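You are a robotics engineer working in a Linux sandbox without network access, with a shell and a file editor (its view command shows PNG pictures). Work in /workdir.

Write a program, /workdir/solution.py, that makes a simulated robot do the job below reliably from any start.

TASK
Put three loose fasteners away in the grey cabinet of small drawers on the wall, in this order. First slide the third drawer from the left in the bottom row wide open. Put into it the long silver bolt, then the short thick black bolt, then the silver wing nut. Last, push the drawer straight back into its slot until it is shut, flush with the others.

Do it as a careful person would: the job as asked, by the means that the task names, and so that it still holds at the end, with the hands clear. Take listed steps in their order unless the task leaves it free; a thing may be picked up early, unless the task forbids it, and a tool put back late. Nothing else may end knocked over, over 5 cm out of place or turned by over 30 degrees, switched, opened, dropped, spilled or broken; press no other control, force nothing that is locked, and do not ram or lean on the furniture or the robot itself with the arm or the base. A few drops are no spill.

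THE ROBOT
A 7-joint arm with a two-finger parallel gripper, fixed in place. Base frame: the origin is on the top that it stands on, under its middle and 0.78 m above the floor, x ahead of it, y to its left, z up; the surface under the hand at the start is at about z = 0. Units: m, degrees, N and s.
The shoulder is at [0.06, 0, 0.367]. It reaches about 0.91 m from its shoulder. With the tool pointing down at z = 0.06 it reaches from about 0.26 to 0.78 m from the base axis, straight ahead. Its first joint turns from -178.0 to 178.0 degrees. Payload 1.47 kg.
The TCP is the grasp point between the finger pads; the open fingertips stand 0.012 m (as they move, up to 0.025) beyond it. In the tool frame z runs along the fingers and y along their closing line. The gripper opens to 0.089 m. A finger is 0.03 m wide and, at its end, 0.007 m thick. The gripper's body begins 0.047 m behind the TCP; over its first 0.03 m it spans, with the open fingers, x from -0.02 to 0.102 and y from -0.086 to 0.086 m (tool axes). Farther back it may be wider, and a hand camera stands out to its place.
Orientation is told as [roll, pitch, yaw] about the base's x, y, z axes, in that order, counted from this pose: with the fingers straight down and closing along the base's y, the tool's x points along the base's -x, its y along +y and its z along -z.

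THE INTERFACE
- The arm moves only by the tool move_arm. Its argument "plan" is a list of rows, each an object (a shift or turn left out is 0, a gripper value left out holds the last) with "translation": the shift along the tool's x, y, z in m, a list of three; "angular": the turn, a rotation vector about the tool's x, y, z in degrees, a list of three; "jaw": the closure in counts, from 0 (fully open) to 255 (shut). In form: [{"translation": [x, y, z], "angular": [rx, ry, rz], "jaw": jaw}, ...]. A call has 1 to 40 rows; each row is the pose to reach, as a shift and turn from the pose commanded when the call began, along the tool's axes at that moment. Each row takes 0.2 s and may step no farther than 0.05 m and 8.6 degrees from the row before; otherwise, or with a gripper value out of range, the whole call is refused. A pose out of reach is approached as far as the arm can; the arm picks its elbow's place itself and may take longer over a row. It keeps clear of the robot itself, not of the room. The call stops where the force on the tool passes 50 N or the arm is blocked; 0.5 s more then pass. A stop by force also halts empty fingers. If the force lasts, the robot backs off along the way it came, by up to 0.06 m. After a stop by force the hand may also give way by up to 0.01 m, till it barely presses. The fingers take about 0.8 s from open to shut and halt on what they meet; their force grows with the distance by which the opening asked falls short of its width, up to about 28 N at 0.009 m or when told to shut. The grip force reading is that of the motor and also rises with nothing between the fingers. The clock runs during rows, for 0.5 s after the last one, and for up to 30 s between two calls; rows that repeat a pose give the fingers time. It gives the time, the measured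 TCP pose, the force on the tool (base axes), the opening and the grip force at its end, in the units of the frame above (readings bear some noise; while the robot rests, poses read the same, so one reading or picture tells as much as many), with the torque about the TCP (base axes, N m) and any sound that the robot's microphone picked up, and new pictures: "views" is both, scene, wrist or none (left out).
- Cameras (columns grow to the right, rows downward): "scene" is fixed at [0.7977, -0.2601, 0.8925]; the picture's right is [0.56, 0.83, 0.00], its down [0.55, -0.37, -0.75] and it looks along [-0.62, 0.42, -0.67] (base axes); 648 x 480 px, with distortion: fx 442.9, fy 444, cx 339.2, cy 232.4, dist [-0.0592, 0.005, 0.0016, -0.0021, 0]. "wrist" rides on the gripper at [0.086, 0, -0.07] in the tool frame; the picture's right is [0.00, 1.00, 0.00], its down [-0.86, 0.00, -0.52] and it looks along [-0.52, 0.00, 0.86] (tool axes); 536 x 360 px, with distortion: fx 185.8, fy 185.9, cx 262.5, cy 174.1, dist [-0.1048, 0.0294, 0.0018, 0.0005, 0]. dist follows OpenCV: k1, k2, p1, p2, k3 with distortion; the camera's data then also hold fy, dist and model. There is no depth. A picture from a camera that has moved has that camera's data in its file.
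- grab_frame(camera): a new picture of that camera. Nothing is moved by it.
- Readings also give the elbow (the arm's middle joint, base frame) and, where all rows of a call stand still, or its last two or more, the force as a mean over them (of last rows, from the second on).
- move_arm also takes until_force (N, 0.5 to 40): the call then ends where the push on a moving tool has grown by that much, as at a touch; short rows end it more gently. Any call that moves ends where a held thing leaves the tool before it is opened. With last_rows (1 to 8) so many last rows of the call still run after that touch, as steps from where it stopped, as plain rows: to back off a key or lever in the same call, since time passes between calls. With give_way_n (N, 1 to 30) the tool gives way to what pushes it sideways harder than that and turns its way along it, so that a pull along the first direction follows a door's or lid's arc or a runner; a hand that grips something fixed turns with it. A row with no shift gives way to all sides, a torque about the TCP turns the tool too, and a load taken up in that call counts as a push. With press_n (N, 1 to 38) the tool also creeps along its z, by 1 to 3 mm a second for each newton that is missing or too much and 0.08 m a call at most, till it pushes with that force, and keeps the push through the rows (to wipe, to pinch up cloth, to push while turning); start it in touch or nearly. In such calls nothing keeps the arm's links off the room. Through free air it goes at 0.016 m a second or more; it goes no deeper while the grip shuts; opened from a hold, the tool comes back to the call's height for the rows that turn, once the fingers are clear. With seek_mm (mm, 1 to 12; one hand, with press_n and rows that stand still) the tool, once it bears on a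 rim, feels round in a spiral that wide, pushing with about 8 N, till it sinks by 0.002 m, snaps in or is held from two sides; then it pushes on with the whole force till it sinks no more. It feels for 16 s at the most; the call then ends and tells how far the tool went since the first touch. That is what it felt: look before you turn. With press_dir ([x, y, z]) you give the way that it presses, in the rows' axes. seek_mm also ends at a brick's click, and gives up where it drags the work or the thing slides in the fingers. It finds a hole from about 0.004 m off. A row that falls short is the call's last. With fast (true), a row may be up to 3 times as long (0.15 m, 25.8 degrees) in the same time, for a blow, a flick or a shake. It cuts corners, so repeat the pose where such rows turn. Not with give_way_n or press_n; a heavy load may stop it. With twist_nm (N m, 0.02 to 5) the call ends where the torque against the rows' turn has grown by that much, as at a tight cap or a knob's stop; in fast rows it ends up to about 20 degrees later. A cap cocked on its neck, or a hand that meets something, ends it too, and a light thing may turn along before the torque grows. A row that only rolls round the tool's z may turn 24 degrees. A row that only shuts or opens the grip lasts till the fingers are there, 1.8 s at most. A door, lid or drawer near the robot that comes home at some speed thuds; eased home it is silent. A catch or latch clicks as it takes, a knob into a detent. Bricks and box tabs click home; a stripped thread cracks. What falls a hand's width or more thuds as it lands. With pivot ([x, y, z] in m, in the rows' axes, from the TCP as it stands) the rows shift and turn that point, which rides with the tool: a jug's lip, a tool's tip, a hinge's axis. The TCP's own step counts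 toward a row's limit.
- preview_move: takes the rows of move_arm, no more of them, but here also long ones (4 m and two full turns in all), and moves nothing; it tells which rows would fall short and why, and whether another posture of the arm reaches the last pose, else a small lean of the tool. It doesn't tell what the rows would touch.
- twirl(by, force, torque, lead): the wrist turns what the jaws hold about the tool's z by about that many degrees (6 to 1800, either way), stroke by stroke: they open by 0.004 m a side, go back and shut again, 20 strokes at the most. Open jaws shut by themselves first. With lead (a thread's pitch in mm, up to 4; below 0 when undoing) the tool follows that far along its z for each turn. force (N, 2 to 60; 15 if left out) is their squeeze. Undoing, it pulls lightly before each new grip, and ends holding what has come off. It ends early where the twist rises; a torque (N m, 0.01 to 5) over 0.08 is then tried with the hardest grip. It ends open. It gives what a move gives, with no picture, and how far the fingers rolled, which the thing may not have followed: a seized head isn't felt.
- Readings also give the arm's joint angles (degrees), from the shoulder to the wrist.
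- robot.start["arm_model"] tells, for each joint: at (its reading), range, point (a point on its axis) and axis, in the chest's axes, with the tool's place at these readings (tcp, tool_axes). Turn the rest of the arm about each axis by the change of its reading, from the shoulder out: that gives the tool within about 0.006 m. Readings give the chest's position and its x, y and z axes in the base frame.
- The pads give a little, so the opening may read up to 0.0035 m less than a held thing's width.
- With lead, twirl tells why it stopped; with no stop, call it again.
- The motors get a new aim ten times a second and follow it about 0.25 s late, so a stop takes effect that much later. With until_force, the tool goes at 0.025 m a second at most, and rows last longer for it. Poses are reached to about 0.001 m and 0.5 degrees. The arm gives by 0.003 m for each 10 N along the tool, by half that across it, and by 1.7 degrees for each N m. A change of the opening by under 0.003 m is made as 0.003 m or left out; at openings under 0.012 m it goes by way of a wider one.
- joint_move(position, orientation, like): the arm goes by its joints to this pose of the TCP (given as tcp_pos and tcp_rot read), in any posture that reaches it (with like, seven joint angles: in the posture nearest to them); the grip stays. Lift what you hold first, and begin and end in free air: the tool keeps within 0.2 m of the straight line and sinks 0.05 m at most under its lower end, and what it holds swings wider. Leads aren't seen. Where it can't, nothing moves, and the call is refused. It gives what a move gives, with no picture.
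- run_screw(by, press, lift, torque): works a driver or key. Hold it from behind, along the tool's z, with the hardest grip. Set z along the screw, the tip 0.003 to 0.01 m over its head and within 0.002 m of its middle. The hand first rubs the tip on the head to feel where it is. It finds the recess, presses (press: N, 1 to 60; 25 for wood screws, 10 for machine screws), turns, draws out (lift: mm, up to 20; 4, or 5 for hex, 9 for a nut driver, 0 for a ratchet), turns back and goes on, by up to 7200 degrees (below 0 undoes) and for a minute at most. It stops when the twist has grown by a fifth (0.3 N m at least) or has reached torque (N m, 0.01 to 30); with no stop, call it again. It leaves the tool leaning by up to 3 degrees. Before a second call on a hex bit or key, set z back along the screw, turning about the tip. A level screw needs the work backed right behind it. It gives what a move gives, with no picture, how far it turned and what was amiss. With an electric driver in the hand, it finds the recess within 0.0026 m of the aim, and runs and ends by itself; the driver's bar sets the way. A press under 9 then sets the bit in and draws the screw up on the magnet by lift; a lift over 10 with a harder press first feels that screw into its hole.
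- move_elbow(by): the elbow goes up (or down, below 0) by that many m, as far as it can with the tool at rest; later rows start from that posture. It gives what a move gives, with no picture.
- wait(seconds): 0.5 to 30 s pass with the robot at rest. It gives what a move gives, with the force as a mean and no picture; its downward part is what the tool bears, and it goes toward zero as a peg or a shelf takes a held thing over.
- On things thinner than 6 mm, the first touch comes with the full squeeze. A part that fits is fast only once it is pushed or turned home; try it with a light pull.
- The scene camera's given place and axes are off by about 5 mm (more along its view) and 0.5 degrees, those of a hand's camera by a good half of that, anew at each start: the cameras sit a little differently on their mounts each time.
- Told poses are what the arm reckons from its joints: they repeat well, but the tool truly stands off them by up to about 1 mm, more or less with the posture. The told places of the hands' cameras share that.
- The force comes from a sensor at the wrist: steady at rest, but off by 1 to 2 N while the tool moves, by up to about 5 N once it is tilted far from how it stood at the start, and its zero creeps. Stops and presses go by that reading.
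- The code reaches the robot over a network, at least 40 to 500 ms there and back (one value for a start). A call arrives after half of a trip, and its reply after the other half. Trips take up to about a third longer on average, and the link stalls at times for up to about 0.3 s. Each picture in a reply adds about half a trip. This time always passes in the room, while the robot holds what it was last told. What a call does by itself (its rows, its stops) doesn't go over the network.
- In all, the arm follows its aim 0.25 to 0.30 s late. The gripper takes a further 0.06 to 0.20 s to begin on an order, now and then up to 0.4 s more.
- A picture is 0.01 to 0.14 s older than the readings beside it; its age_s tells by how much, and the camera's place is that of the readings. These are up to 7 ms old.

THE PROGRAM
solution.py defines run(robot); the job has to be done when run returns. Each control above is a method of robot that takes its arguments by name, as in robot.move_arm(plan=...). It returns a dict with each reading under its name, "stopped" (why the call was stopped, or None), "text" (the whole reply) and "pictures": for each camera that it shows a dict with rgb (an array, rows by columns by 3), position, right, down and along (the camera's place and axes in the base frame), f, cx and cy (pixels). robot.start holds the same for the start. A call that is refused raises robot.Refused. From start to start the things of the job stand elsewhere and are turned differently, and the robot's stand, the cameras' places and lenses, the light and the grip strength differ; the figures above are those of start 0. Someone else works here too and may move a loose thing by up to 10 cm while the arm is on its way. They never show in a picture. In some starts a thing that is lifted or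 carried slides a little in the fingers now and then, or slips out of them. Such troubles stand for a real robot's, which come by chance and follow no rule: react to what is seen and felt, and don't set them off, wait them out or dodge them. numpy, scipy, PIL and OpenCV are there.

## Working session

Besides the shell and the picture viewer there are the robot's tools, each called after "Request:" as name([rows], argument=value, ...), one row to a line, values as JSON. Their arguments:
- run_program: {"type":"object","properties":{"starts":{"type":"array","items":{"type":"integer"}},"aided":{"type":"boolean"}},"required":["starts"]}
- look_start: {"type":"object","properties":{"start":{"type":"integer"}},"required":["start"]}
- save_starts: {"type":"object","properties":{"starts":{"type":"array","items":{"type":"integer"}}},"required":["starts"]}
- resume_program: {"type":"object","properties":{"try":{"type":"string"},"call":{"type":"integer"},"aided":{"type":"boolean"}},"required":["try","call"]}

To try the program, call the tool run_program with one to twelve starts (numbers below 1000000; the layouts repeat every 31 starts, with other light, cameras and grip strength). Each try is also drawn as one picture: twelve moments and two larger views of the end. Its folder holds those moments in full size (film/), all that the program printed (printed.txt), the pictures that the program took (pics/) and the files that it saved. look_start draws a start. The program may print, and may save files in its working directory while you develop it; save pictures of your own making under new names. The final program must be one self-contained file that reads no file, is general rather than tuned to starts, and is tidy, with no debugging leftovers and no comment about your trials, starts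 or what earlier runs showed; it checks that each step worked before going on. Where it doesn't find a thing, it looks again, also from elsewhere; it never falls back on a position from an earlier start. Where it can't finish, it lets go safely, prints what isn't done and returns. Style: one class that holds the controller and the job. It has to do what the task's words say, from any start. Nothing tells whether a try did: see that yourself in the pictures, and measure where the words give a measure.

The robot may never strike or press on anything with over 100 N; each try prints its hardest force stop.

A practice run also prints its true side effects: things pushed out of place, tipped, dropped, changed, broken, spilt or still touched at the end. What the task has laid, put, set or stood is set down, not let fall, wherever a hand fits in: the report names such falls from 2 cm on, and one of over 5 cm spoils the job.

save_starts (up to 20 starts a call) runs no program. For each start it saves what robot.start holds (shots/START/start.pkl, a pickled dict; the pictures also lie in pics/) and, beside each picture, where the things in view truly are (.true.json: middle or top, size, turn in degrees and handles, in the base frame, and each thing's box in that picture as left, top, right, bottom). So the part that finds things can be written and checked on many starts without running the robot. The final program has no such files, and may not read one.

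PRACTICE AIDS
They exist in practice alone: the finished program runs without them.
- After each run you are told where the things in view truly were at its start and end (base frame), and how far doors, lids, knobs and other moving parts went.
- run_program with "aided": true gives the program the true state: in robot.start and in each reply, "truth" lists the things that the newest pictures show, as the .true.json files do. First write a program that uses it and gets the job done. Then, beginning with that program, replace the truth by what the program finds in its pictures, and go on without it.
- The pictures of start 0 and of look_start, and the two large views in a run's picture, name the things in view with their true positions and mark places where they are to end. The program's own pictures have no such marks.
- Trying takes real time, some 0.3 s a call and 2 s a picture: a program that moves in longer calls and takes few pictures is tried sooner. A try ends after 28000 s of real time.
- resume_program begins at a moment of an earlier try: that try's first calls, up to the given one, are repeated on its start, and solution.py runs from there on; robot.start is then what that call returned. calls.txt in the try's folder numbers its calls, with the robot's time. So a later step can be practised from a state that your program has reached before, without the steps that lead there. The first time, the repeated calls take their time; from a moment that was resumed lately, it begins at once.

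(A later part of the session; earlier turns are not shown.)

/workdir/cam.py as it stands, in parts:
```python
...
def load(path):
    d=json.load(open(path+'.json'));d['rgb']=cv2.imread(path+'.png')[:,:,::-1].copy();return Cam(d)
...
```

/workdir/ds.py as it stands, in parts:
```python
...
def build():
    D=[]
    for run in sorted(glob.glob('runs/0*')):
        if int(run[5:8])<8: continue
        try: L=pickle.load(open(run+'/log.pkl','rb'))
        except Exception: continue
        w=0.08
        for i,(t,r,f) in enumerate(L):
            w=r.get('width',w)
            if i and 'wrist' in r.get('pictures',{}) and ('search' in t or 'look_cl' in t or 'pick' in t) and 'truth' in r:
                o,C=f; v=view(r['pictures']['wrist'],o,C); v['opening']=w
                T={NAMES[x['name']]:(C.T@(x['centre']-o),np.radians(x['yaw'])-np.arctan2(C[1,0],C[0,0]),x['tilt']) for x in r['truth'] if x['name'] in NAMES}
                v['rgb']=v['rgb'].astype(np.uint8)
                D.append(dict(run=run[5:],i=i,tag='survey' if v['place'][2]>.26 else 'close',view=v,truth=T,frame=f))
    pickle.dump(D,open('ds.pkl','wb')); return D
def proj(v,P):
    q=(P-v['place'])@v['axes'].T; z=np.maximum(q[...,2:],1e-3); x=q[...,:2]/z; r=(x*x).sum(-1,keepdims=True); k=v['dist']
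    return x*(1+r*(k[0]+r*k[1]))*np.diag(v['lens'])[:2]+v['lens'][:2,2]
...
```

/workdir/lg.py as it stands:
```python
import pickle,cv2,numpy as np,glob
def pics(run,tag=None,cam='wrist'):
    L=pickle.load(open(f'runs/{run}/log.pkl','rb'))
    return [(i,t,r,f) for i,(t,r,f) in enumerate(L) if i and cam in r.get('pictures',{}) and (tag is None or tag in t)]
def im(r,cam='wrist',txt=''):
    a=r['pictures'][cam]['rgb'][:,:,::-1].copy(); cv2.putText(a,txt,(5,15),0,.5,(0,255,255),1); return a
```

View /workdir/v/a.png

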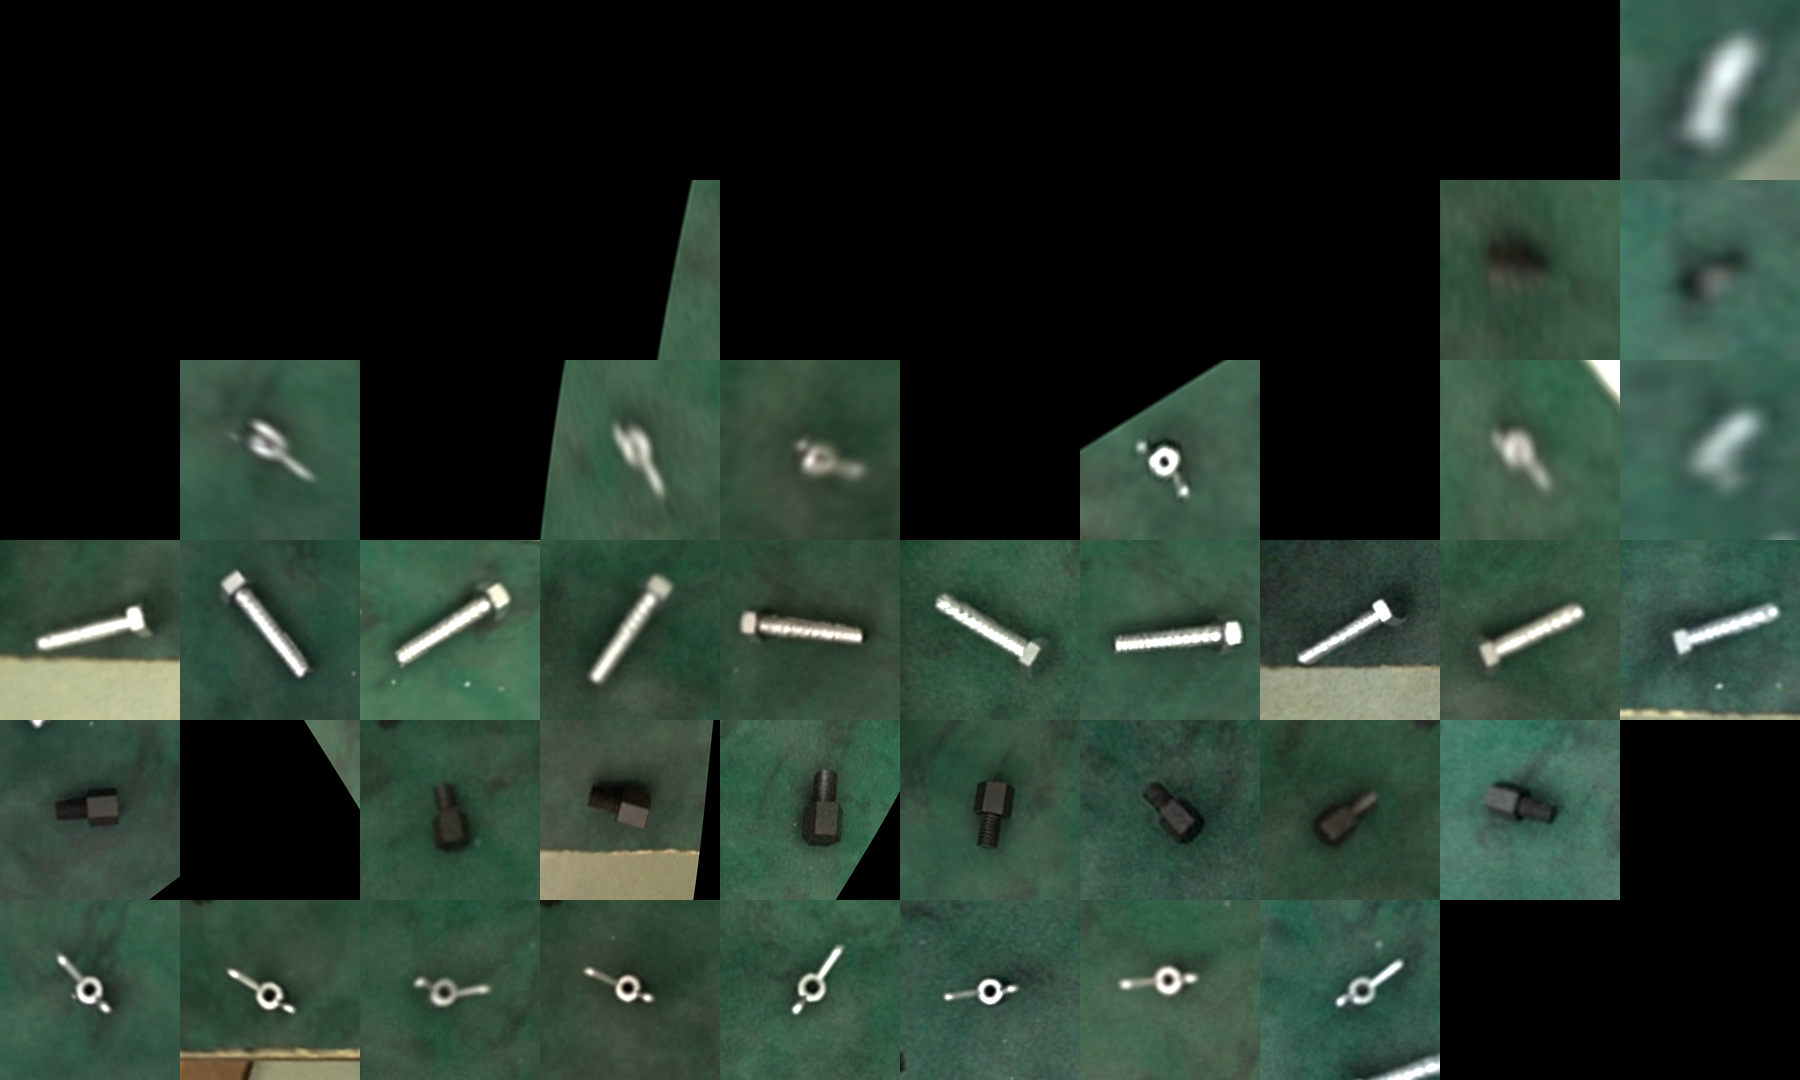

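```bash
cd /workdir && sed -i "s/('search' in t or 'look_cl' in t or 'pick' in t)/('search_b' in t or 'look_cl' in t or 'pick' in t)/" ds.py && python3 ds.py && cat > det.py <<'E'
import numpy as np,cv2,pickle,time
from ds import proj
def prism(axis,lo,hi,r,n,mid):
    a=np.arange(n)*2*np.pi/n
    if axis==0: return np.array([[x,r*np.cos(t),mid+r*np.sin(t)] for x in (lo,hi) for t in a])
    return np.array([[r*np.cos(t),r*np.sin(t),z] for z in (lo,hi) for t in a])
def wing(s): return np.array([[s*x,y,z] for x,z in((5,2),(5,8),(12,18),(17,19),(19,15),(17,10)) for y in(-1.1,1.1)])
SH={'long bolt':[[(prism(0,-29,-22,8,6,8.5),1),(prism(0,-22,29,4.3,10,8),1)]],
    'black bolt':[[(prism(0,-16,0,9.5,6,8.2),1),(prism(0,0,16,5.7,10,8.2),1)]],
    'wing nut':[[(wing(1),.6),(wing(-1),.6),(prism(2,0,8,6.2,12,0),.5),(prism(2,8,8,6.2,12,0),1),(prism(2,8,8,2.8,12,0),.1)]]}
H=.008
def top(v,centre,half):
    X,Y=np.meshgrid(np.arange(-half[0],half[0]+1),np.arange(-half[1],half[1]+1))
    u=proj(v,np.stack([X*1e-3+centre[0],Y*1e-3+centre[1],X*0+H],-1)).astype(np.float32)
    return cv2.remap(v['rgb'].astype(np.float32),u[...,0],u[...,1],cv2.INTER_LINEAR,borderMode=cv2.BORDER_REPLICATE),u
def feat(im,name):
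    return (.75*im[...,0]-im[...,1]) if name=='black bolt' else np.sqrt(im[...,0]+10)*10
def render(parts,heading,eye,blur,n=42):
    c,s=np.cos(heading),np.sin(heading); T=np.zeros((2*n+1,2*n+1),np.uint8); M=T.copy()
    for P,b in parts:
        Q=P@np.array([[c,s,0],[-s,c,0],[0,0,1]])
        u=eye[:2]+(Q[:,:2]-eye[:2])*(eye[2]-H*1e3)/(eye[2]-Q[:,2:])+n
        h=cv2.convexHull((u*16).round().astype(np.int32))
        cv2.fillConvexPoly(T,h,int(255*b),cv2.LINE_8,4); cv2.fillConvexPoly(M,h,1,cv2.LINE_8,4)
    return cv2.GaussianBlur(T.astype(np.float32)/255,(0,0),blur),cv2.dilate(M,cv2.getStructuringElement(cv2.MORPH_ELLIPSE,(17,17))).astype(np.float32)
def fit(v,name,p):
    eye=(v['place']-[p[0],p[1],0])*1e3; blur=np.linalg.norm(eye)/186*.8
    im,_=top(v,p,(64,64)); f=feat(im,name); best=(-1,)
    for k,parts in enumerate(SH[name]):
      hs=np.radians(np.arange(0,360 if name!='wing nut' else 180,10)); 
      for it in range(2):
        for h in hs:
            T,M=render(parts,h,eye,blur)
            r=np.nan_to_num(cv2.matchTemplate(f,T,cv2.TM_CCOEFF_NORMED,mask=M),posinf=0)
            i,j=np.unravel_index(r.argmax(),r.shape)
            if r[i,j]>best[0]:
                w=im[i:i+85,j:j+85]
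                best=(r[i,j],np.array([p[0]+(j-22)*1e-3,p[1]+(i-22)*1e-3,0]),h,k,w[T>.6*T.max()].mean(0),np.median(w[(M>0)&(T<.05)],0))
        hs=best[2]+np.radians([-6,-3,3,6])
    return best
def cands(v,name,centre,half,n=12):
    im,u=top(v,centre,half); f=feat(im,name)
    g=cv2.GaussianBlur(f,(0,0),3 if name!='wing nut' else 2)
    r=cv2.morphologyEx(g,cv2.MORPH_TOPHAT,cv2.getStructuringElement(cv2.MORPH_RECT,(33,33)))
    r[(u[...,0]<4)|(u[...,0]>531)|(u[...,1]<4)|(u[...,1]>290)]=0
    r=cv2.GaussianBlur(r,(0,0),3)
    i,j=np.nonzero((r==cv2.dilate(r,np.ones((25,25))))&(r>3))
    o=np.argsort(-r[i,j])[:n]
    return [(np.array([centre[0]+(j[k]-half[0])*1e-3,centre[1]+(i[k]-half[1])*1e-3]),r[i[k],j[k]]) for k in o]
if __name__=='__main__':
    np.set_printoptions(suppress=True,linewidth=200,precision=0)
    D=pickle.load(open('ds.pkl','rb')); seen=set()
    for name in SH:
      for d in D:
        if name not in d['truth'] or d['truth'][name][0][2]>.05: continue
        p,h=d['truth'][name][:2]; v=d['view']
        if d['tag']=='close' and np.linalg.norm(p[:2]+0-v['place'][:2]-v['axes'][2][:2]*.17)>.03: continue
        key=(d['run'],d['tag'],name)
        if key in seen: continue
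        seen.add(key)
        t=time.time(); b=fit(v,name,p); e=(b[1]-p)*1e3; r=v['axes'][0]; 
        dh=np.degrees(np.angle(np.exp(1j*(b[2]-h)*(2 if name=='wing nut' else 1))))/(2 if name=='wing nut' else 1)
        print(name,d['tag'],d['run'][4:],'%.2f'%b[0],'side %.1f along %.1f dh %.0f'%(e[:2]@r[:2],e[:2]@[-r[1],r[0]],dh),b[4],b[5],'%.2fs'%(time.time()-t))
E
python3 det.py | sort -s -k1,3
```

```text
96
black bolt close start22 0.90 side 0.0 along 0.0 dh -4 [30. 32. 29.] [34. 46. 39.] 0.17s
black bolt close start0 0.90 side 1.5 along 1.2 dh 1 [30. 32. 26.] [34. 53. 40.] 0.15s
black bolt close start1 0.92 side 0.5 along 3.0 dh -3 [25. 30. 23.] [29. 50. 37.] 0.17s
black bolt close start20 0.88 side -0.7 along -1.2 dh 2 [22. 22. 17.] [27. 35. 27.] 0.17s
black bolt close start24 0.91 side 0.1 along -1.0 dh -2 [32. 35. 29.] [36. 57. 43.] 0.18s
black bolt close start25 0.91 side -2.9 along -0.5 dh -1 [30. 34. 28.] [30. 51. 40.] 0.16s
black bolt close start3 0.89 side -0.7 along 0.7 dh -1 [24. 28. 25.] [28. 46. 38.] 0.15s
black bolt close start35 0.91 side -0.5 along 4.2 dh -1 [28. 30. 25.] [26. 44. 33.] 0.16s
black bolt close start6 0.86 side -1.3 along -2.5 dh 7 [35. 42. 39.] [41. 68. 58.] 0.15s
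black bolt survey start18 0.84 side 4.0 along -0.0 dh 167 [36. 40. 33.] [47. 63. 50.] 0.17s
black bolt survey start22 0.90 side -2.0 along -3.0 dh -1 [26. 28. 24.] [36. 48. 41.] 0.17s
black bolt survey start0 0.94 side 1.0 along 1.0 dh -5 [30. 33. 26.] [35. 57. 42.] 0.17s
black bolt survey start1 0.93 side 1.0 along 4.0 dh 0 [27. 33. 26.] [31. 53. 39.] 0.17s
black bolt survey start20 0.91 side -0.0 along -5.0 dh -4 [27. 26. 21.] [28. 37. 29.] 0.15s
black bolt survey start24 0.91 side 2.0 along -2.0 dh -3 [32. 36. 30.] [40. 60. 46.] 0.17s
black bolt survey start25 0.92 side -5.0 along -0.0 dh -1 [28. 32. 27.] [32. 55. 42.] 0.16s
black bolt survey start3 0.92 side 2.0 along -1.0 dh -4 [24. 28. 24.] [27. 46. 37.] 0.15s
black bolt survey start35 0.91 side 2.0 along 0.0 dh -1 [32. 34. 28.] [29. 47. 35.] 0.15s
black bolt survey start6 0.91 side -7.0 along -4.0 dh 10 [33. 42. 38.] [40. 66. 56.] 0.16s
long bolt close start18 0.72 side 0.8 along -1.2 dh 0 [121. 124. 114.] [36. 48. 38.] 0.18s
long bolt close start22 0.87 side 0.2 along -1.4 dh 3 [107. 110. 107.] [26. 43. 35.] 0.15s
long bolt close start0 0.85 side 1.7 along -1.0 dh 2 [131. 133. 121.] [39. 60. 45.] 0.17s
long bolt close start1 0.89 side 0.4 along 2.8 dh 0 [106. 108.  99.] [25. 41. 30.] 0.18s
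long bolt close start20 0.82 side 0.5 along -4.0 dh 3 [98. 96. 86.] [30. 42. 32.] 0.17s
long bolt close start24 0.85 side 0.2 along -2.2 dh 1 [114. 121. 112.] [28. 47. 35.] 0.17s
long bolt close start25 0.82 side -4.2 along -1.6 dh 2 [123. 128. 121.] [33. 51. 40.] 0.17s
long bolt close start3 0.58 side 1.3 along -8.3 dh 2 [100. 104. 101.] [30. 40. 35.] 0.16s
long bolt close start35 0.85 side -1.7 along -1.4 dh 2 [111. 113. 103.] [32. 48. 37.] 0.16s
long bolt close start6 0.83 side -0.9 along -9.2 dh -1 [106. 118. 117.] [32. 50. 44.] 0.17s
long bolt survey start18 0.67 side 4.0 along 3.0 dh -3 [135. 138. 130.] [41. 57. 45.] 0.17s
long bolt survey start22 0.89 side 1.0 along -3.0 dh 3 [123. 126. 123.] [32. 52. 42.] 0.18s
long bolt survey start0 0.91 side 2.0 along -0.0 dh 6 [144. 149. 136.] [41. 63. 48.] 0.16s
long bolt survey start1 0.95 side -0.0 along 2.0 dh 3 [132. 134. 125.] [33. 46. 36.] 0.19s
long bolt survey start20 0.88 side -2.0 along -2.0 dh 0 [94. 92. 83.] [27. 38. 28.] 0.17s
long bolt survey start24 0.80 side 15.0 along -4.0 dh -2 [108. 118. 108.] [31. 55. 41.] 0.17s
long bolt survey start25 0.86 side -2.0 along 1.0 dh 2 [127. 134. 126.] [37. 58. 46.] 0.16s
long bolt survey start3 0.71 side -1.0 along -2.0 dh -1 [109. 114. 112.] [30. 42. 36.] 0.16s
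long bolt survey start35 0.93 side -3.0 along -1.0 dh -2 [128. 128. 120.] [33. 48. 38.] 0.16s
long bolt survey start6 0.88 side -3.0 along -8.0 dh 2 [138. 150. 151.] [39. 60. 53.] 0.16s
wing nut close start22 0.88 side 0.7 along -0.7 dh -2 [127. 128. 124.] [34. 49. 40.] 0.09s
wing nut close start0 0.87 side 3.1 along 0.8 dh -1 [124. 124. 115.] [31. 47. 35.] 0.09s
wing nut close start1 0.91 side -0.2 along 2.0 dh 0 [147. 149. 139.] [40. 58. 45.] 0.09s
wing nut close start20 0.87 side -0.1 along -2.2 dh -3 [120. 115. 106.] [33. 43. 33.] 0.08s
wing nut close start24 0.85 side 0.3 along -2.2 dh -2 [124. 128. 117.] [32. 53. 40.] 0.08s
wing nut close start3 0.85 side 0.9 along -1.1 dh 0 [141. 147. 146.] [33. 53. 44.] 0.08s
wing nut close start35 0.91 side -5.2 along -1.5 dh -3 [145. 144. 135.] [45. 61. 48.] 0.08s
wing nut close start6 0.86 side -1.0 along -5.3 dh 0 [124. 133. 132.] [35. 60. 51.] 0.08s
wing nut survey start18 0.94 side -2.0 along 2.0 dh 0 [142. 144. 134.] [42. 62. 48.] 0.09s
wing nut survey start22 0.85 side 1.0 along -1.0 dh -2 [81. 85. 81.] [31. 48. 39.] 0.08s
wing nut survey start0 0.90 side 2.0 along -0.0 dh -1 [178. 178. 169.] [48. 64. 51.] 0.08s
wing nut survey start1 0.91 side 2.0 along 1.0 dh 0 [82. 88. 78.] [40. 59. 45.] 0.09s
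wing nut survey start20 0.86 side 7.0 along -4.0 dh 1 [76. 75. 67.] [27. 39. 28.] 0.08s
wing nut survey start24 0.90 side 0.0 along 0.0 dh -2 [129. 137. 126.] [41. 65. 50.] 0.08s
wing nut survey start25 0.85 side -4.0 along -1.0 dh 1 [135. 139. 132.] [35. 56. 44.] 0.08s
wing nut survey start3 0.80 side 4.0 along -2.0 dh 0 [ 96. 103.  99.] [30. 52. 41.] 0.08s
wing nut survey start35 0.91 side -2.0 along 1.0 dh 1 [88. 92. 83.] [37. 57. 43.] 0.08s
wing nut survey start6 0.87 side -1.0 along -6.0 dh 3 [132. 142. 141.] [37. 64. 54.] 0.08s
```

```bash
cd /workdir && ls && cat core.py
```

```text
cam.py
core.py
det.py
dev.py
ds.pkl
ds.py
e1.py
e2.py
e3.py
e4.py
e5.py
explib.py
kin.py
lg.py
mk.sh
mm.py
mont.py
pics
runs
shots
solution.py
start0
summ.py
summ2.py
t1.py
t10.py
t11.py
t12.py
t2.py
t3.py
t4.py
t5.py
t6.py
t7.py
t8.py
t9.py
v
"""Put a long bolt, a black bolt and a wing nut away in a drawer of the wall cabinet.

Poses are kept in the cabinet frame once the cabinet is found: the origin lies on the bench
under the front of the shut drawer, x runs to the right, y into the wall and z up (m, rad).
"""
import cv2
import numpy as np
from scipy.ndimage import uniform_filter1d
from scipy.spatial.transform import Rotation, Slerp

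# The hand and the robot's stand (base frame).
FINGERS_DOWN = np.diag([-1.0, 1.0, -1.0])
FULL_OPENING = 0.0888
TIP = 0.025
SHOULDER = np.array([0.06, 0.0, 0.0])
STAND = np.array([[-0.135, -0.135, 0.0], [0.14, 0.205, 0.1]])
HAND_OUTLINE = np.array([[x, y, z] for xs, ys, zs in (
    ((-0.03, 0.03), (-0.052, 0.052), (-0.047, -0.08)),
    ((0.075, 0.108), (-0.018, 0.018), (-0.06, -0.1)),
    ((-0.055,), (-0.018, 0.018), (-0.083, -0.12))) for x in xs for y in ys for z in zs])

# The cabinet: four by four drawers, each with a flat tab.
COLUMN, ROW, LOWEST_SHELF = 0.097, 0.073, 0.219
TARGET_COLUMN = 2
TAB_HEIGHT, TAB_WIDTH, TAB_TOUCH = 0.264, 0.056, -0.047
TRAVEL, DRAWER_FLOOR = 0.125, 0.232

# width: what the grip may read; spot: y and lean of the hand where it is set down.
FASTENERS = {
    'long bolt': dict(opening=0.030, width=(0.004, 0.0115), spot=(-0.046, 16)),
    'black bolt': dict(opening=0.037, width=(0.0115, 0.021), spot=(-0.097, 2)),
    'wing nut': dict(opening=0.030, width=(0.005, 0.014), spot=(-0.075, 8)),
}


class Job:
    def __init__(self, robot):
        self.robot = robot
        self.state = robot.start
        self.origin, self.axes = np.zeros(3), np.eye(3)
        model = robot.start['arm_model']
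        chest = np.array(robot.start['chest position'])
        self.model_angles = np.radians(model['at'])
        self.limits = np.radians(model['range'])
        self.model_points = np.array(model['point']) + chest
        self.model_axes = np.array(model['axis'])
        self.model_tcp = np.array(model['tcp']) + chest
        self.model_tool = Rotation.from_matrix(np.array(model['tool_axes']).T).as_matrix()

    # ---------------------------------------------------------------- readings

    @property
    def pos(self):
        return self.axes.T @ (self.state['tcp_pos'] - self.origin)

    @property
    def rot(self):
        turn = Rotation.from_euler('xyz', self.state['tcp_rot'], degrees=True)
        return self.axes.T @ turn.as_matrix() @ FINGERS_DOWN

    @property
    def force(self):
        return self.axes.T @ self.state['contact_force']

    @property
    def joints(self):
        return np.radians(self.state['joint angles'])

    @property
    def width(self):
        return self.state['width']

    @property
    def shoulder(self):
        return self.axes.T @ (SHOULDER - self.origin)

    # ---------------------------------------------------------------- kinematics

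    @staticmethod
    def turn(axis, angle):
        return Rotation.from_rotvec(np.multiply(axis, angle)).as_matrix()

    def downward(self, heading, lean=(0.0, 0.0)):
        """Fingers down, the camera's side towards heading, the tips swung out by lean."""
        return (self.turn([lean[1], -lean[0], 0], 1) @ self.turn([0, 0, 1], heading + np.pi)
                @ FINGERS_DOWN)

    def facing(self, pitch=10):
        """Fingers towards the wall and pitch degrees down, the camera on top."""
        return self.downward(np.pi / 2, (0, np.radians(90 - pitch)))

    def forward(self, joints):
        """The tool's place and axes, and each joint's point and axis."""
        turns = Rotation.from_rotvec(self.model_axes * (joints - self.model_angles)[:, None])
        rot, shift = self.axes.T, -self.axes.T @ self.origin
        points, axes = [], []
        for point, axis, turn in zip(self.model_points, self.model_axes, turns.as_matrix()):
            points.append(rot @ point + shift)
            axes.append(rot @ axis)
            rot, shift = rot @ turn, shift + rot @ (point - turn @ point)
        return rot @ self.model_tcp + shift, rot @ self.model_tool, np.array(points), np.array(axes)

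    def inverse(self, pos, rot, joints):
        """The joint angles near the given ones that reach a pose, or None."""
        for _ in range(60):
            at, held, points, axes = self.forward(joints)
            error = np.r_[pos - at, 0.3 * Rotation.from_matrix(rot @ held.T).as_rotvec()]
            if np.linalg.norm(error) < 3e-4:
                return joints
            jacobian = np.vstack([np.cross(axes, at - points).T, 0.3 * axes.T])
            step = jacobian.T @ np.linalg.solve(jacobian @ jacobian.T + 4e-4 * np.eye(6), error)
            joints = np.clip(joints + step * min(1, 0.4 / np.abs(step).max()),
                             self.limits[:, 0] + 0.04, self.limits[:, 1] - 0.04)
        return None

    def posture(self, pos, rot):
        """Joint angles for a pose, with the elbow up and the arm turned towards it."""
        out = self.axes @ (pos - self.shoulder)
        azimuth = np.arctan2(out[1], out[0])
        if rot[2, 2] > -0.6:
            return self.inverse(pos, rot, np.array([azimuth, 0, 0, 2, 1.5, 1.2, -2.3]))
        camera_side = self.axes @ rot[:, 0]
        roll = self.wrap(azimuth - np.arctan2(camera_side[1], camera_side[0]))
        return self.inverse(pos, rot, np.array([azimuth, 0.3, 0, 2, 0, 0.8, roll]))

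    @staticmethod
    def wrap(angle):
        return (angle + np.pi) % (2 * np.pi) - np.pi

    # ---------------------------------------------------------------- moves

    def jaw(self, opening):
        return int(np.clip(round(255 * (1 - opening / FULL_OPENING)), 0, 255))

    def grip(self, opening):
        self.state = self.robot.move_arm(plan=[{'jaw': self.jaw(opening)}])

    def move(self, *poses, step=0.035, opening=None, **guards):
        """Go straight from pose to pose, easing in and out. False if the move was stopped."""
        places = np.array([self.pos] + [pos for pos, _ in poses])
        turns = Rotation.from_matrix([self.rot] + [rot for _, rot in poses])
        lengths = np.maximum(np.linalg.norm(np.diff(places, axis=0), axis=1) / step,
                             (turns[:-1].inv() * turns[1:]).magnitude() / 0.125)
        marks = np.r_[0, np.cumsum(lengths + 1e-3)]
        paces = np.cumsum(np.r_[0.5, np.ones(int(marks[-1])), 0.5, 0.15, 0])
        times = np.minimum(paces / paces[-1] * marks[-1], marks[-1])
        places = np.column_stack([np.interp(times, marks, along) for along in places.T])
        turns = Slerp(marks, turns)(times)
        for part in np.array_split(np.arange(len(times)), (len(times) + 39) // 40):
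            shifts = (places[part] - self.pos) @ self.rot
            angles = (Rotation.from_matrix(self.rot.T) * turns[part]).as_rotvec(degrees=True)
            plan = [{'translation': shift.tolist(), 'angular': angle.tolist()}
                    for shift, angle in zip(shifts, angles)]
            if opening is not None:
                plan[0]['jaw'] = self.jaw(opening)
            self.state = self.robot.move_arm(plan=plan, **guards)
            if self.state['stopped']:
                return False
        return True

    def shift(self, x=0.0, y=0.0, z=0.0, **options):
        return self.move((self.pos + [x, y, z], self.rot), **options)

    def swing(self, pos, rot, joints=None):
        """Go to a pose in free air by the joints. False if the arm can't."""
        pos = np.asarray(pos, float)
        joints = self.posture(pos, rot) if joints is None else joints
        if joints is None:
            return False
        angles = Rotation.from_matrix(self.axes @ rot @ FINGERS_DOWN).as_euler('xyz', degrees=True)
        try:
            self.state = self.robot.joint_move(position=(self.origin + self.axes @ pos).tolist(),
                                               orientation=angles.tolist(),
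                                               like=np.degrees(joints).tolist())
        except self.robot.Refused:
            return False
        return not self.state['stopped']

    @staticmethod
    def require(condition, trouble):
        if not condition:
            raise RuntimeError(trouble)

    # ---------------------------------------------------------------- pictures

    def look(self, camera='wrist'):
        """A new picture with its camera's data in the present frame."""
        picture = self.robot.grab_frame(camera=camera)['pictures'][camera]
        lens = np.array([[picture['f'], 0, picture['cx']],
                         [0, picture.get('fy', picture['f']), picture['cy']], [0, 0, 1]])
        axes = np.array([picture['right'], picture['down'], picture['along']]) @ self.axes
        return dict(rgb=np.asarray(picture['rgb'], np.float32), lens=lens, axes=axes,
                    dist=np.array(picture.get('dist', np.zeros(5)), float),
                    place=self.axes.T @ (picture['position'] - self.origin))

    def match_grid(self, view, yaws, centre, across, depth, cell=24, blur=1.0):
        """Search for the dark grid of the cabinet's front, upright and at its known height.

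        For each yaw the picture is cut into level slices around centre. Gives the best
        score, its yaw and the place of the target drawer's front.
        """
        grey = np.log(cv2.GaussianBlur(view['rgb'].mean(2), (0, 0), blur) + 8)
        lens = view['lens'] + [[0, 0, 60], [0, 0, 60], [0, 0, 0]]
        maps = cv2.initUndistortRectifyMap(view['lens'], view['dist'], None, lens,
                                           (grey.shape[1] + 120, grey.shape[0] + 120), cv2.CV_32FC1)
        grey = cv2.remap(grey, *maps, cv2.INTER_LINEAR, borderValue=np.nan)
        dx, dy, side = COLUMN / cell, 1.5 * COLUMN / cell, cell // 8
        depths = np.arange(*depth, dy)
        size = (int((across[1] - across[0]) / dx) + 4 * cell, len(depths))
        count = size[0] - 4 * cell
        heights = LOWEST_SHELF + ROW / 6 * np.arange(-1, 26)

        def groove(before, middle, after):
            return np.nan_to_num(np.clip((np.minimum(before, after) - middle) / 0.08, -1, 1))

        best = (-1.0, 0.0, centre)
        for yaw in yaws:
            right, inward, _ = self.turn([0, 0, 1], yaw).T
            corner = centre + right * (across[0] - (TARGET_COLUMN + 0.5) * COLUMN) + inward * depth[0]
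            slices = np.array([cv2.warpPerspective(
                grey, lens @ view['axes'] @ np.c_[right * dx, inward * dy, corner + [0, 0, z] - view['place']],
                size, flags=cv2.INTER_LINEAR | cv2.WARP_INVERSE_MAP, borderValue=np.nan) for z in heights])
            level = (groove(slices[0:25:6], slices[1:26:6], slices[2:27:6]).mean(0)
                     - groove(slices[3:22:6], slices[4:23:6], slices[5:24:6]).clip(0).mean(0))
            level = uniform_filter1d(level, 4 * cell)[:, 2 * cell:2 * cell + count]
            fronts = slices[[k for k in range(24) if k % 6 >= 3]]
            fronts = np.pad(fronts, ((0, 0), (0, 0), (side, side)), constant_values=np.nan)
            grooves = groove(fronts[..., :-2 * side], fronts[..., side:-side], fronts[..., 2 * side:])
            lines, marks = grooves.mean(0), grooves.clip(0).mean(0)
            upright = sum(weight * lines[:, k * cell:k * cell + count]
                          for k, weight in enumerate((0.5, 1, 1, 1, 0.5))) / 4
            upright -= np.mean([marks[:, k * cell // 6:k * cell // 6 + count]
                                for k in range(24) if k % 6 in (2, 3, 4)], axis=0)
            score = (level + upright + np.minimum(level, upright)) / 3
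            score[depths < (view['place'] - centre) @ inward + 0.08] = -1
            row, column = np.unravel_index(score.argmax(), score.shape)
            if score[row, column] > best[0]:
                best = (score[row, column], yaw, centre + right * (across[0] + dx * column) + inward * depths[row])
        return best

    def set_frame(self, yaw, place):
        self.origin = self.origin + self.axes @ place
        self.axes = self.axes @ self.turn([0, 0, 1], yaw)

    # ---------------------------------------------------------------- the cabinet

    def find_cabinet(self):
        """Find the cabinet roughly, looking round from high above the robot's stand."""
        def search(camera):
            return self.match_grid(self.look(camera), np.radians(np.arange(-180, 180, 3)),
                                   SHOULDER, (-0.6, 0.7), (0.3, 0.8))

        out = (self.pos - SHOULDER) * [1, 1, 0]
        drawn_in = SHOULDER + out * min(1, 0.3 / np.linalg.norm(out)) + [0, 0, max(self.pos[2], 0.55)]
        self.move((drawn_in, self.rot))
        score, _, place = search('scene')
        if score > 0.1:
            out = place - SHOULDER
        for aside in (0, 60, -60, 120, -120):
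            joints = np.radians([aside, -28, 0, 113, 0, 63, -165])
            joints[0] = self.wrap(joints[0] + np.arctan2(out[1], out[0]))
            self.swing(*self.forward(joints)[:2], joints)
            score, yaw, place = max(search('wrist'), search('scene'), key=lambda found: found[0])
            if score > 0.15:
                self.set_frame(yaw, place)
                return
        raise RuntimeError('the cabinet was not found')

    def face_drawer(self):
        """Stand before the cabinet and fix its frame from close by."""
        for height in (0.36, 0.39, 0.34, 0.42):
            self.require(self.swing((0, -0.18, height), self.facing(15)), 'the cabinet is out of reach')
            view = self.look()
            score, yaw, place = self.match_grid(view, np.radians(np.arange(-8, 9, 2)), np.zeros(3),
                                                (-0.25, 0.25), (-0.08, 0.08), blur=2.0)
            if score < 0.15:
                continue
            _, yaw, place = self.match_grid(view, yaw + np.radians(np.arange(-2, 2.1, 0.25)), place,
                                            (-0.012, 0.012), (-0.012, 0.012), cell=96, blur=2.0)
            self.set_frame(yaw, place)
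            if np.linalg.norm(place) < 0.04:
                return
        raise RuntimeError('the drawer was not made out')

    def tab_pose(self, y):
        return np.array([0, y, TAB_HEIGHT]), self.facing()

    def pinches_tab(self):
        return abs(self.width - TAB_WIDTH) < 0.004

    def open_drawer(self):
        """Feel where the shut drawer's tab ends, pinch it by its sides and draw it to the stop.

        The pinched tab draws the hand onto the drawer's middle line, which fixes the frame.
        """
        self.move(self.tab_pose(TAB_TOUCH - 0.04), self.tab_pose(TAB_TOUCH - 0.018), opening=0)
        self.require(not self.move(self.tab_pose(TAB_TOUCH + 0.015), step=0.002, until_force=3),
                     "the drawer's tab was not felt")
        self.set_frame(0, np.array([0, self.pos[1] - TAB_TOUCH, 0]))
        self.shift(y=-0.012)
        for _ in range(4):
            self.grip(TAB_WIDTH + 0.022)
            self.move(self.tab_pose(-0.030), step=0.008, until_force=4)
            self.grip(0)
            self.require(self.pinches_tab(), "the drawer's tab was not caught")
            aside = self.pos[0]
            self.set_frame(0, np.array([aside, 0, 0]))
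            if abs(aside) < 0.0025:
                break
        start = self.pos[1]
        self.move(self.tab_pose(start - TRAVEL + 0.008), step=0.01)
        self.set_frame(np.arctan2(self.pos[0], start - self.pos[1]), np.zeros(3))
        self.move(self.tab_pose(start - TRAVEL - 0.01), step=0.0015, until_force=6)
        opened = start - self.pos[1] > TRAVEL - 0.006 and self.pinches_tab()
        self.grip(TAB_WIDTH + 0.02)
        self.move((self.pos + [0, -0.035, 0], self.facing()), (np.array([0, -0.2, 0.36]), self.facing(25)))
        self.require(opened, 'the drawer did not open')

    def shut_drawer(self):
        """Push the drawer home by its tab, till the tab is felt where it was at first."""
        self.require(self.swing((0, -0.21, 0.36), self.facing(25)), 'the drawer is out of reach')
        self.move(self.tab_pose(TAB_TOUCH - TRAVEL - 0.03), self.tab_pose(TAB_TOUCH - TRAVEL - 0.01), opening=0)
        self.move(self.tab_pose(TAB_TOUCH - 0.008), step=0.008)
        for force in (5, 15, 30):
            self.move(self.tab_pose(TAB_TOUCH + 0.012), step=0.0015, until_force=force)
            gap = TAB_TOUCH - self.pos[1]
            if gap < 0.001:
                break
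        self.move(self.tab_pose(TAB_TOUCH - 0.05), (np.array([0, -0.18, 0.36]), self.facing(15)))
        self.require(gap < 0.001, 'the drawer stands out by %.0f mm' % (1000 * gap))

    # ---------------------------------------------------------------- the fasteners

    def reach_lean(self, pos, tilt):
        """A lean along the arm that helps to reach a place very near or very far."""
        out = (pos - self.shoulder)[:2]
        distance = np.linalg.norm(out)
        return out / distance * np.radians(tilt) * (1 if distance > 0.45 else -1)

    def reachable(self, pos, heading):
        """The most upright downward pose at pos that the arm reaches with ease, or None."""
        for tilt in (0, 4, 8, 12, 17, 23, 30):
            rot = self.downward(heading, self.reach_lean(pos, tilt))
            joints = self.posture(pos, rot)
            if joints is not None and 35 < np.degrees(joints[3]) < 176 and abs(joints[6]) < 2.9:
                return pos, rot
        return None

    def stand_clearance(self, pos, rot):
        points = (pos + HAND_OUTLINE @ rot.T) @ self.axes.T + self.origin
        return np.linalg.norm(points - np.clip(points, *STAND), axis=1).min()

    def plan_grasp(self, name, place, heading):
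        """Choose the hand's heading for a fastener; gives it with the grasp pose."""
        options = []
        for flip in (0, 1):
            way = heading + flip * np.pi
            spot = place + [0, 0, TIP + 0.002]
            if name == 'long bolt':
                spot += (0.008, 0.002)[flip] * np.array([np.cos(heading), np.sin(heading), 0])
            pose = self.reachable(spot, way)
            if pose is None:
                continue
            cost = 100 * max(0, 0.02 - self.stand_clearance(*pose)) + 0.3 * np.sin(way)
            options.append((cost, way, pose))
        return min(options, key=lambda option: option[0])[1:] if options else (None, None)

    def pick(self, name):
        """Find a fastener and take it. False if it isn't in the fingers afterwards."""
        kind = FASTENERS[name]
        found = self.search_bench(name)
        if found is None:
            return False
        for _ in range(4):
            way, grasp = self.plan_grasp(name, *found)
            hover = grasp and self.reachable(grasp[0] + [0, 0, 0.09], way)
            if hover is None or not self.swing(*hover):
                return False
            before, found = found, self.look_closely(name, found)
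            if found is None:
                return False
            way, grasp = self.plan_grasp(name, *found)
            if grasp and np.linalg.norm(found[0] - before[0]) < 0.02 and np.trace(grasp[1].T @ self.rot) > 2.8:
                break
        else:
            return False
        pos, rot = grasp
        if self.move((pos - 0.035 * rot[:, 2], rot), opening=kind['opening']):
            self.move((pos + 0.006 * rot[:, 2], rot), step=0.003, until_force=3)
        held = False
        if self.pos[2] < pos[2] + 0.005:
            self.shift(z=0.001)
            self.grip(0)
            held = kind['width'][0] < self.width < kind['width'][1]
            if not held:
                self.grip(kind['opening'])
        above = self.reachable(pos + [0, 0, 0.12], way) or hover
        lifted = self.move((self.pos - 0.03 * rot[:, 2], rot), above, step=0.025)
        return held and lifted and self.width > kind['width'][0]

    def over_drawer(self, y, z, tilt):
        return np.array([0, y, z]), self.downward(-np.pi / 2, (0, np.radians(tilt)))

    def carry(self):
        """Bring the held thing before the drawer, turning the hand the way its wrist allows."""
        pos, rot = self.over_drawer(-0.24, 0.34, 8)
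        roll = self.posture(pos, rot)[6] - self.joints[6]
        heading = np.arctan2(self.rot[1, 0], self.rot[0, 0])
        sweep = self.wrap(-np.pi / 2 - heading + roll) - roll
        start, lean = self.pos, self.rot[:2, 2]
        poses = []
        for part in np.linspace(0.2, 1, 5):
            place = start + (pos - start) * part
            out = (place - self.shoulder) * [1, 1, 0]
            if part < 1:
                place += out * max(0, 0.3 / np.linalg.norm(out) - 1)
            poses.append((place, self.downward(heading + sweep * part, lean + (rot[:2, 2] - lean) * part)))
        return self.move(*poses)

    def set_down(self, name):
        """Lower the held thing into the drawer till it bears, and let go."""
        y, tilt = FASTENERS[name]['spot']
        floor = DRAWER_FLOOR + TIP
        entry = self.over_drawer(-0.082, 0.34, tilt)
        if not self.move(entry):
            return False
        inside = self.over_drawer(np.clip(y, -0.09, -0.07), floor + 0.03, tilt)
        if self.move(inside, self.over_drawer(y, floor + 0.018, tilt), step=0.006, until_force=3):
            self.move(self.over_drawer(y, floor - 0.006, tilt), step=0.002, until_force=3)
        landed = self.pos[2] < floor + 0.025 and self.width > 0.002
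        if landed:
            self.grip(self.width + 0.0045)
        self.move((self.pos + [0, 0, 0.018], self.rot), inside, entry, step=0.012)
        return landed

    def put_away(self, name):
        for _ in range(9):
            if self.pick(name) and self.carry() and self.set_down(name):
                self.move(self.over_drawer(-0.24, 0.35, 8))
                return
        raise RuntimeError('the %s could not be put away' % name)

    def search_bench(self, name):
        raise NotImplementedError

    def look_closely(self, name, found):
        raise NotImplementedError

    # ---------------------------------------------------------------- the job

    def run(self):
        try:
            self.find_cabinet()
            self.face_drawer()
            self.open_drawer()
            for name in FASTENERS:
                self.put_away(name)
            self.shut_drawer()
        except (RuntimeError, self.robot.Refused) as trouble:
            print('Not done:', trouble)


def run(robot):
    Job(robot).run()
```

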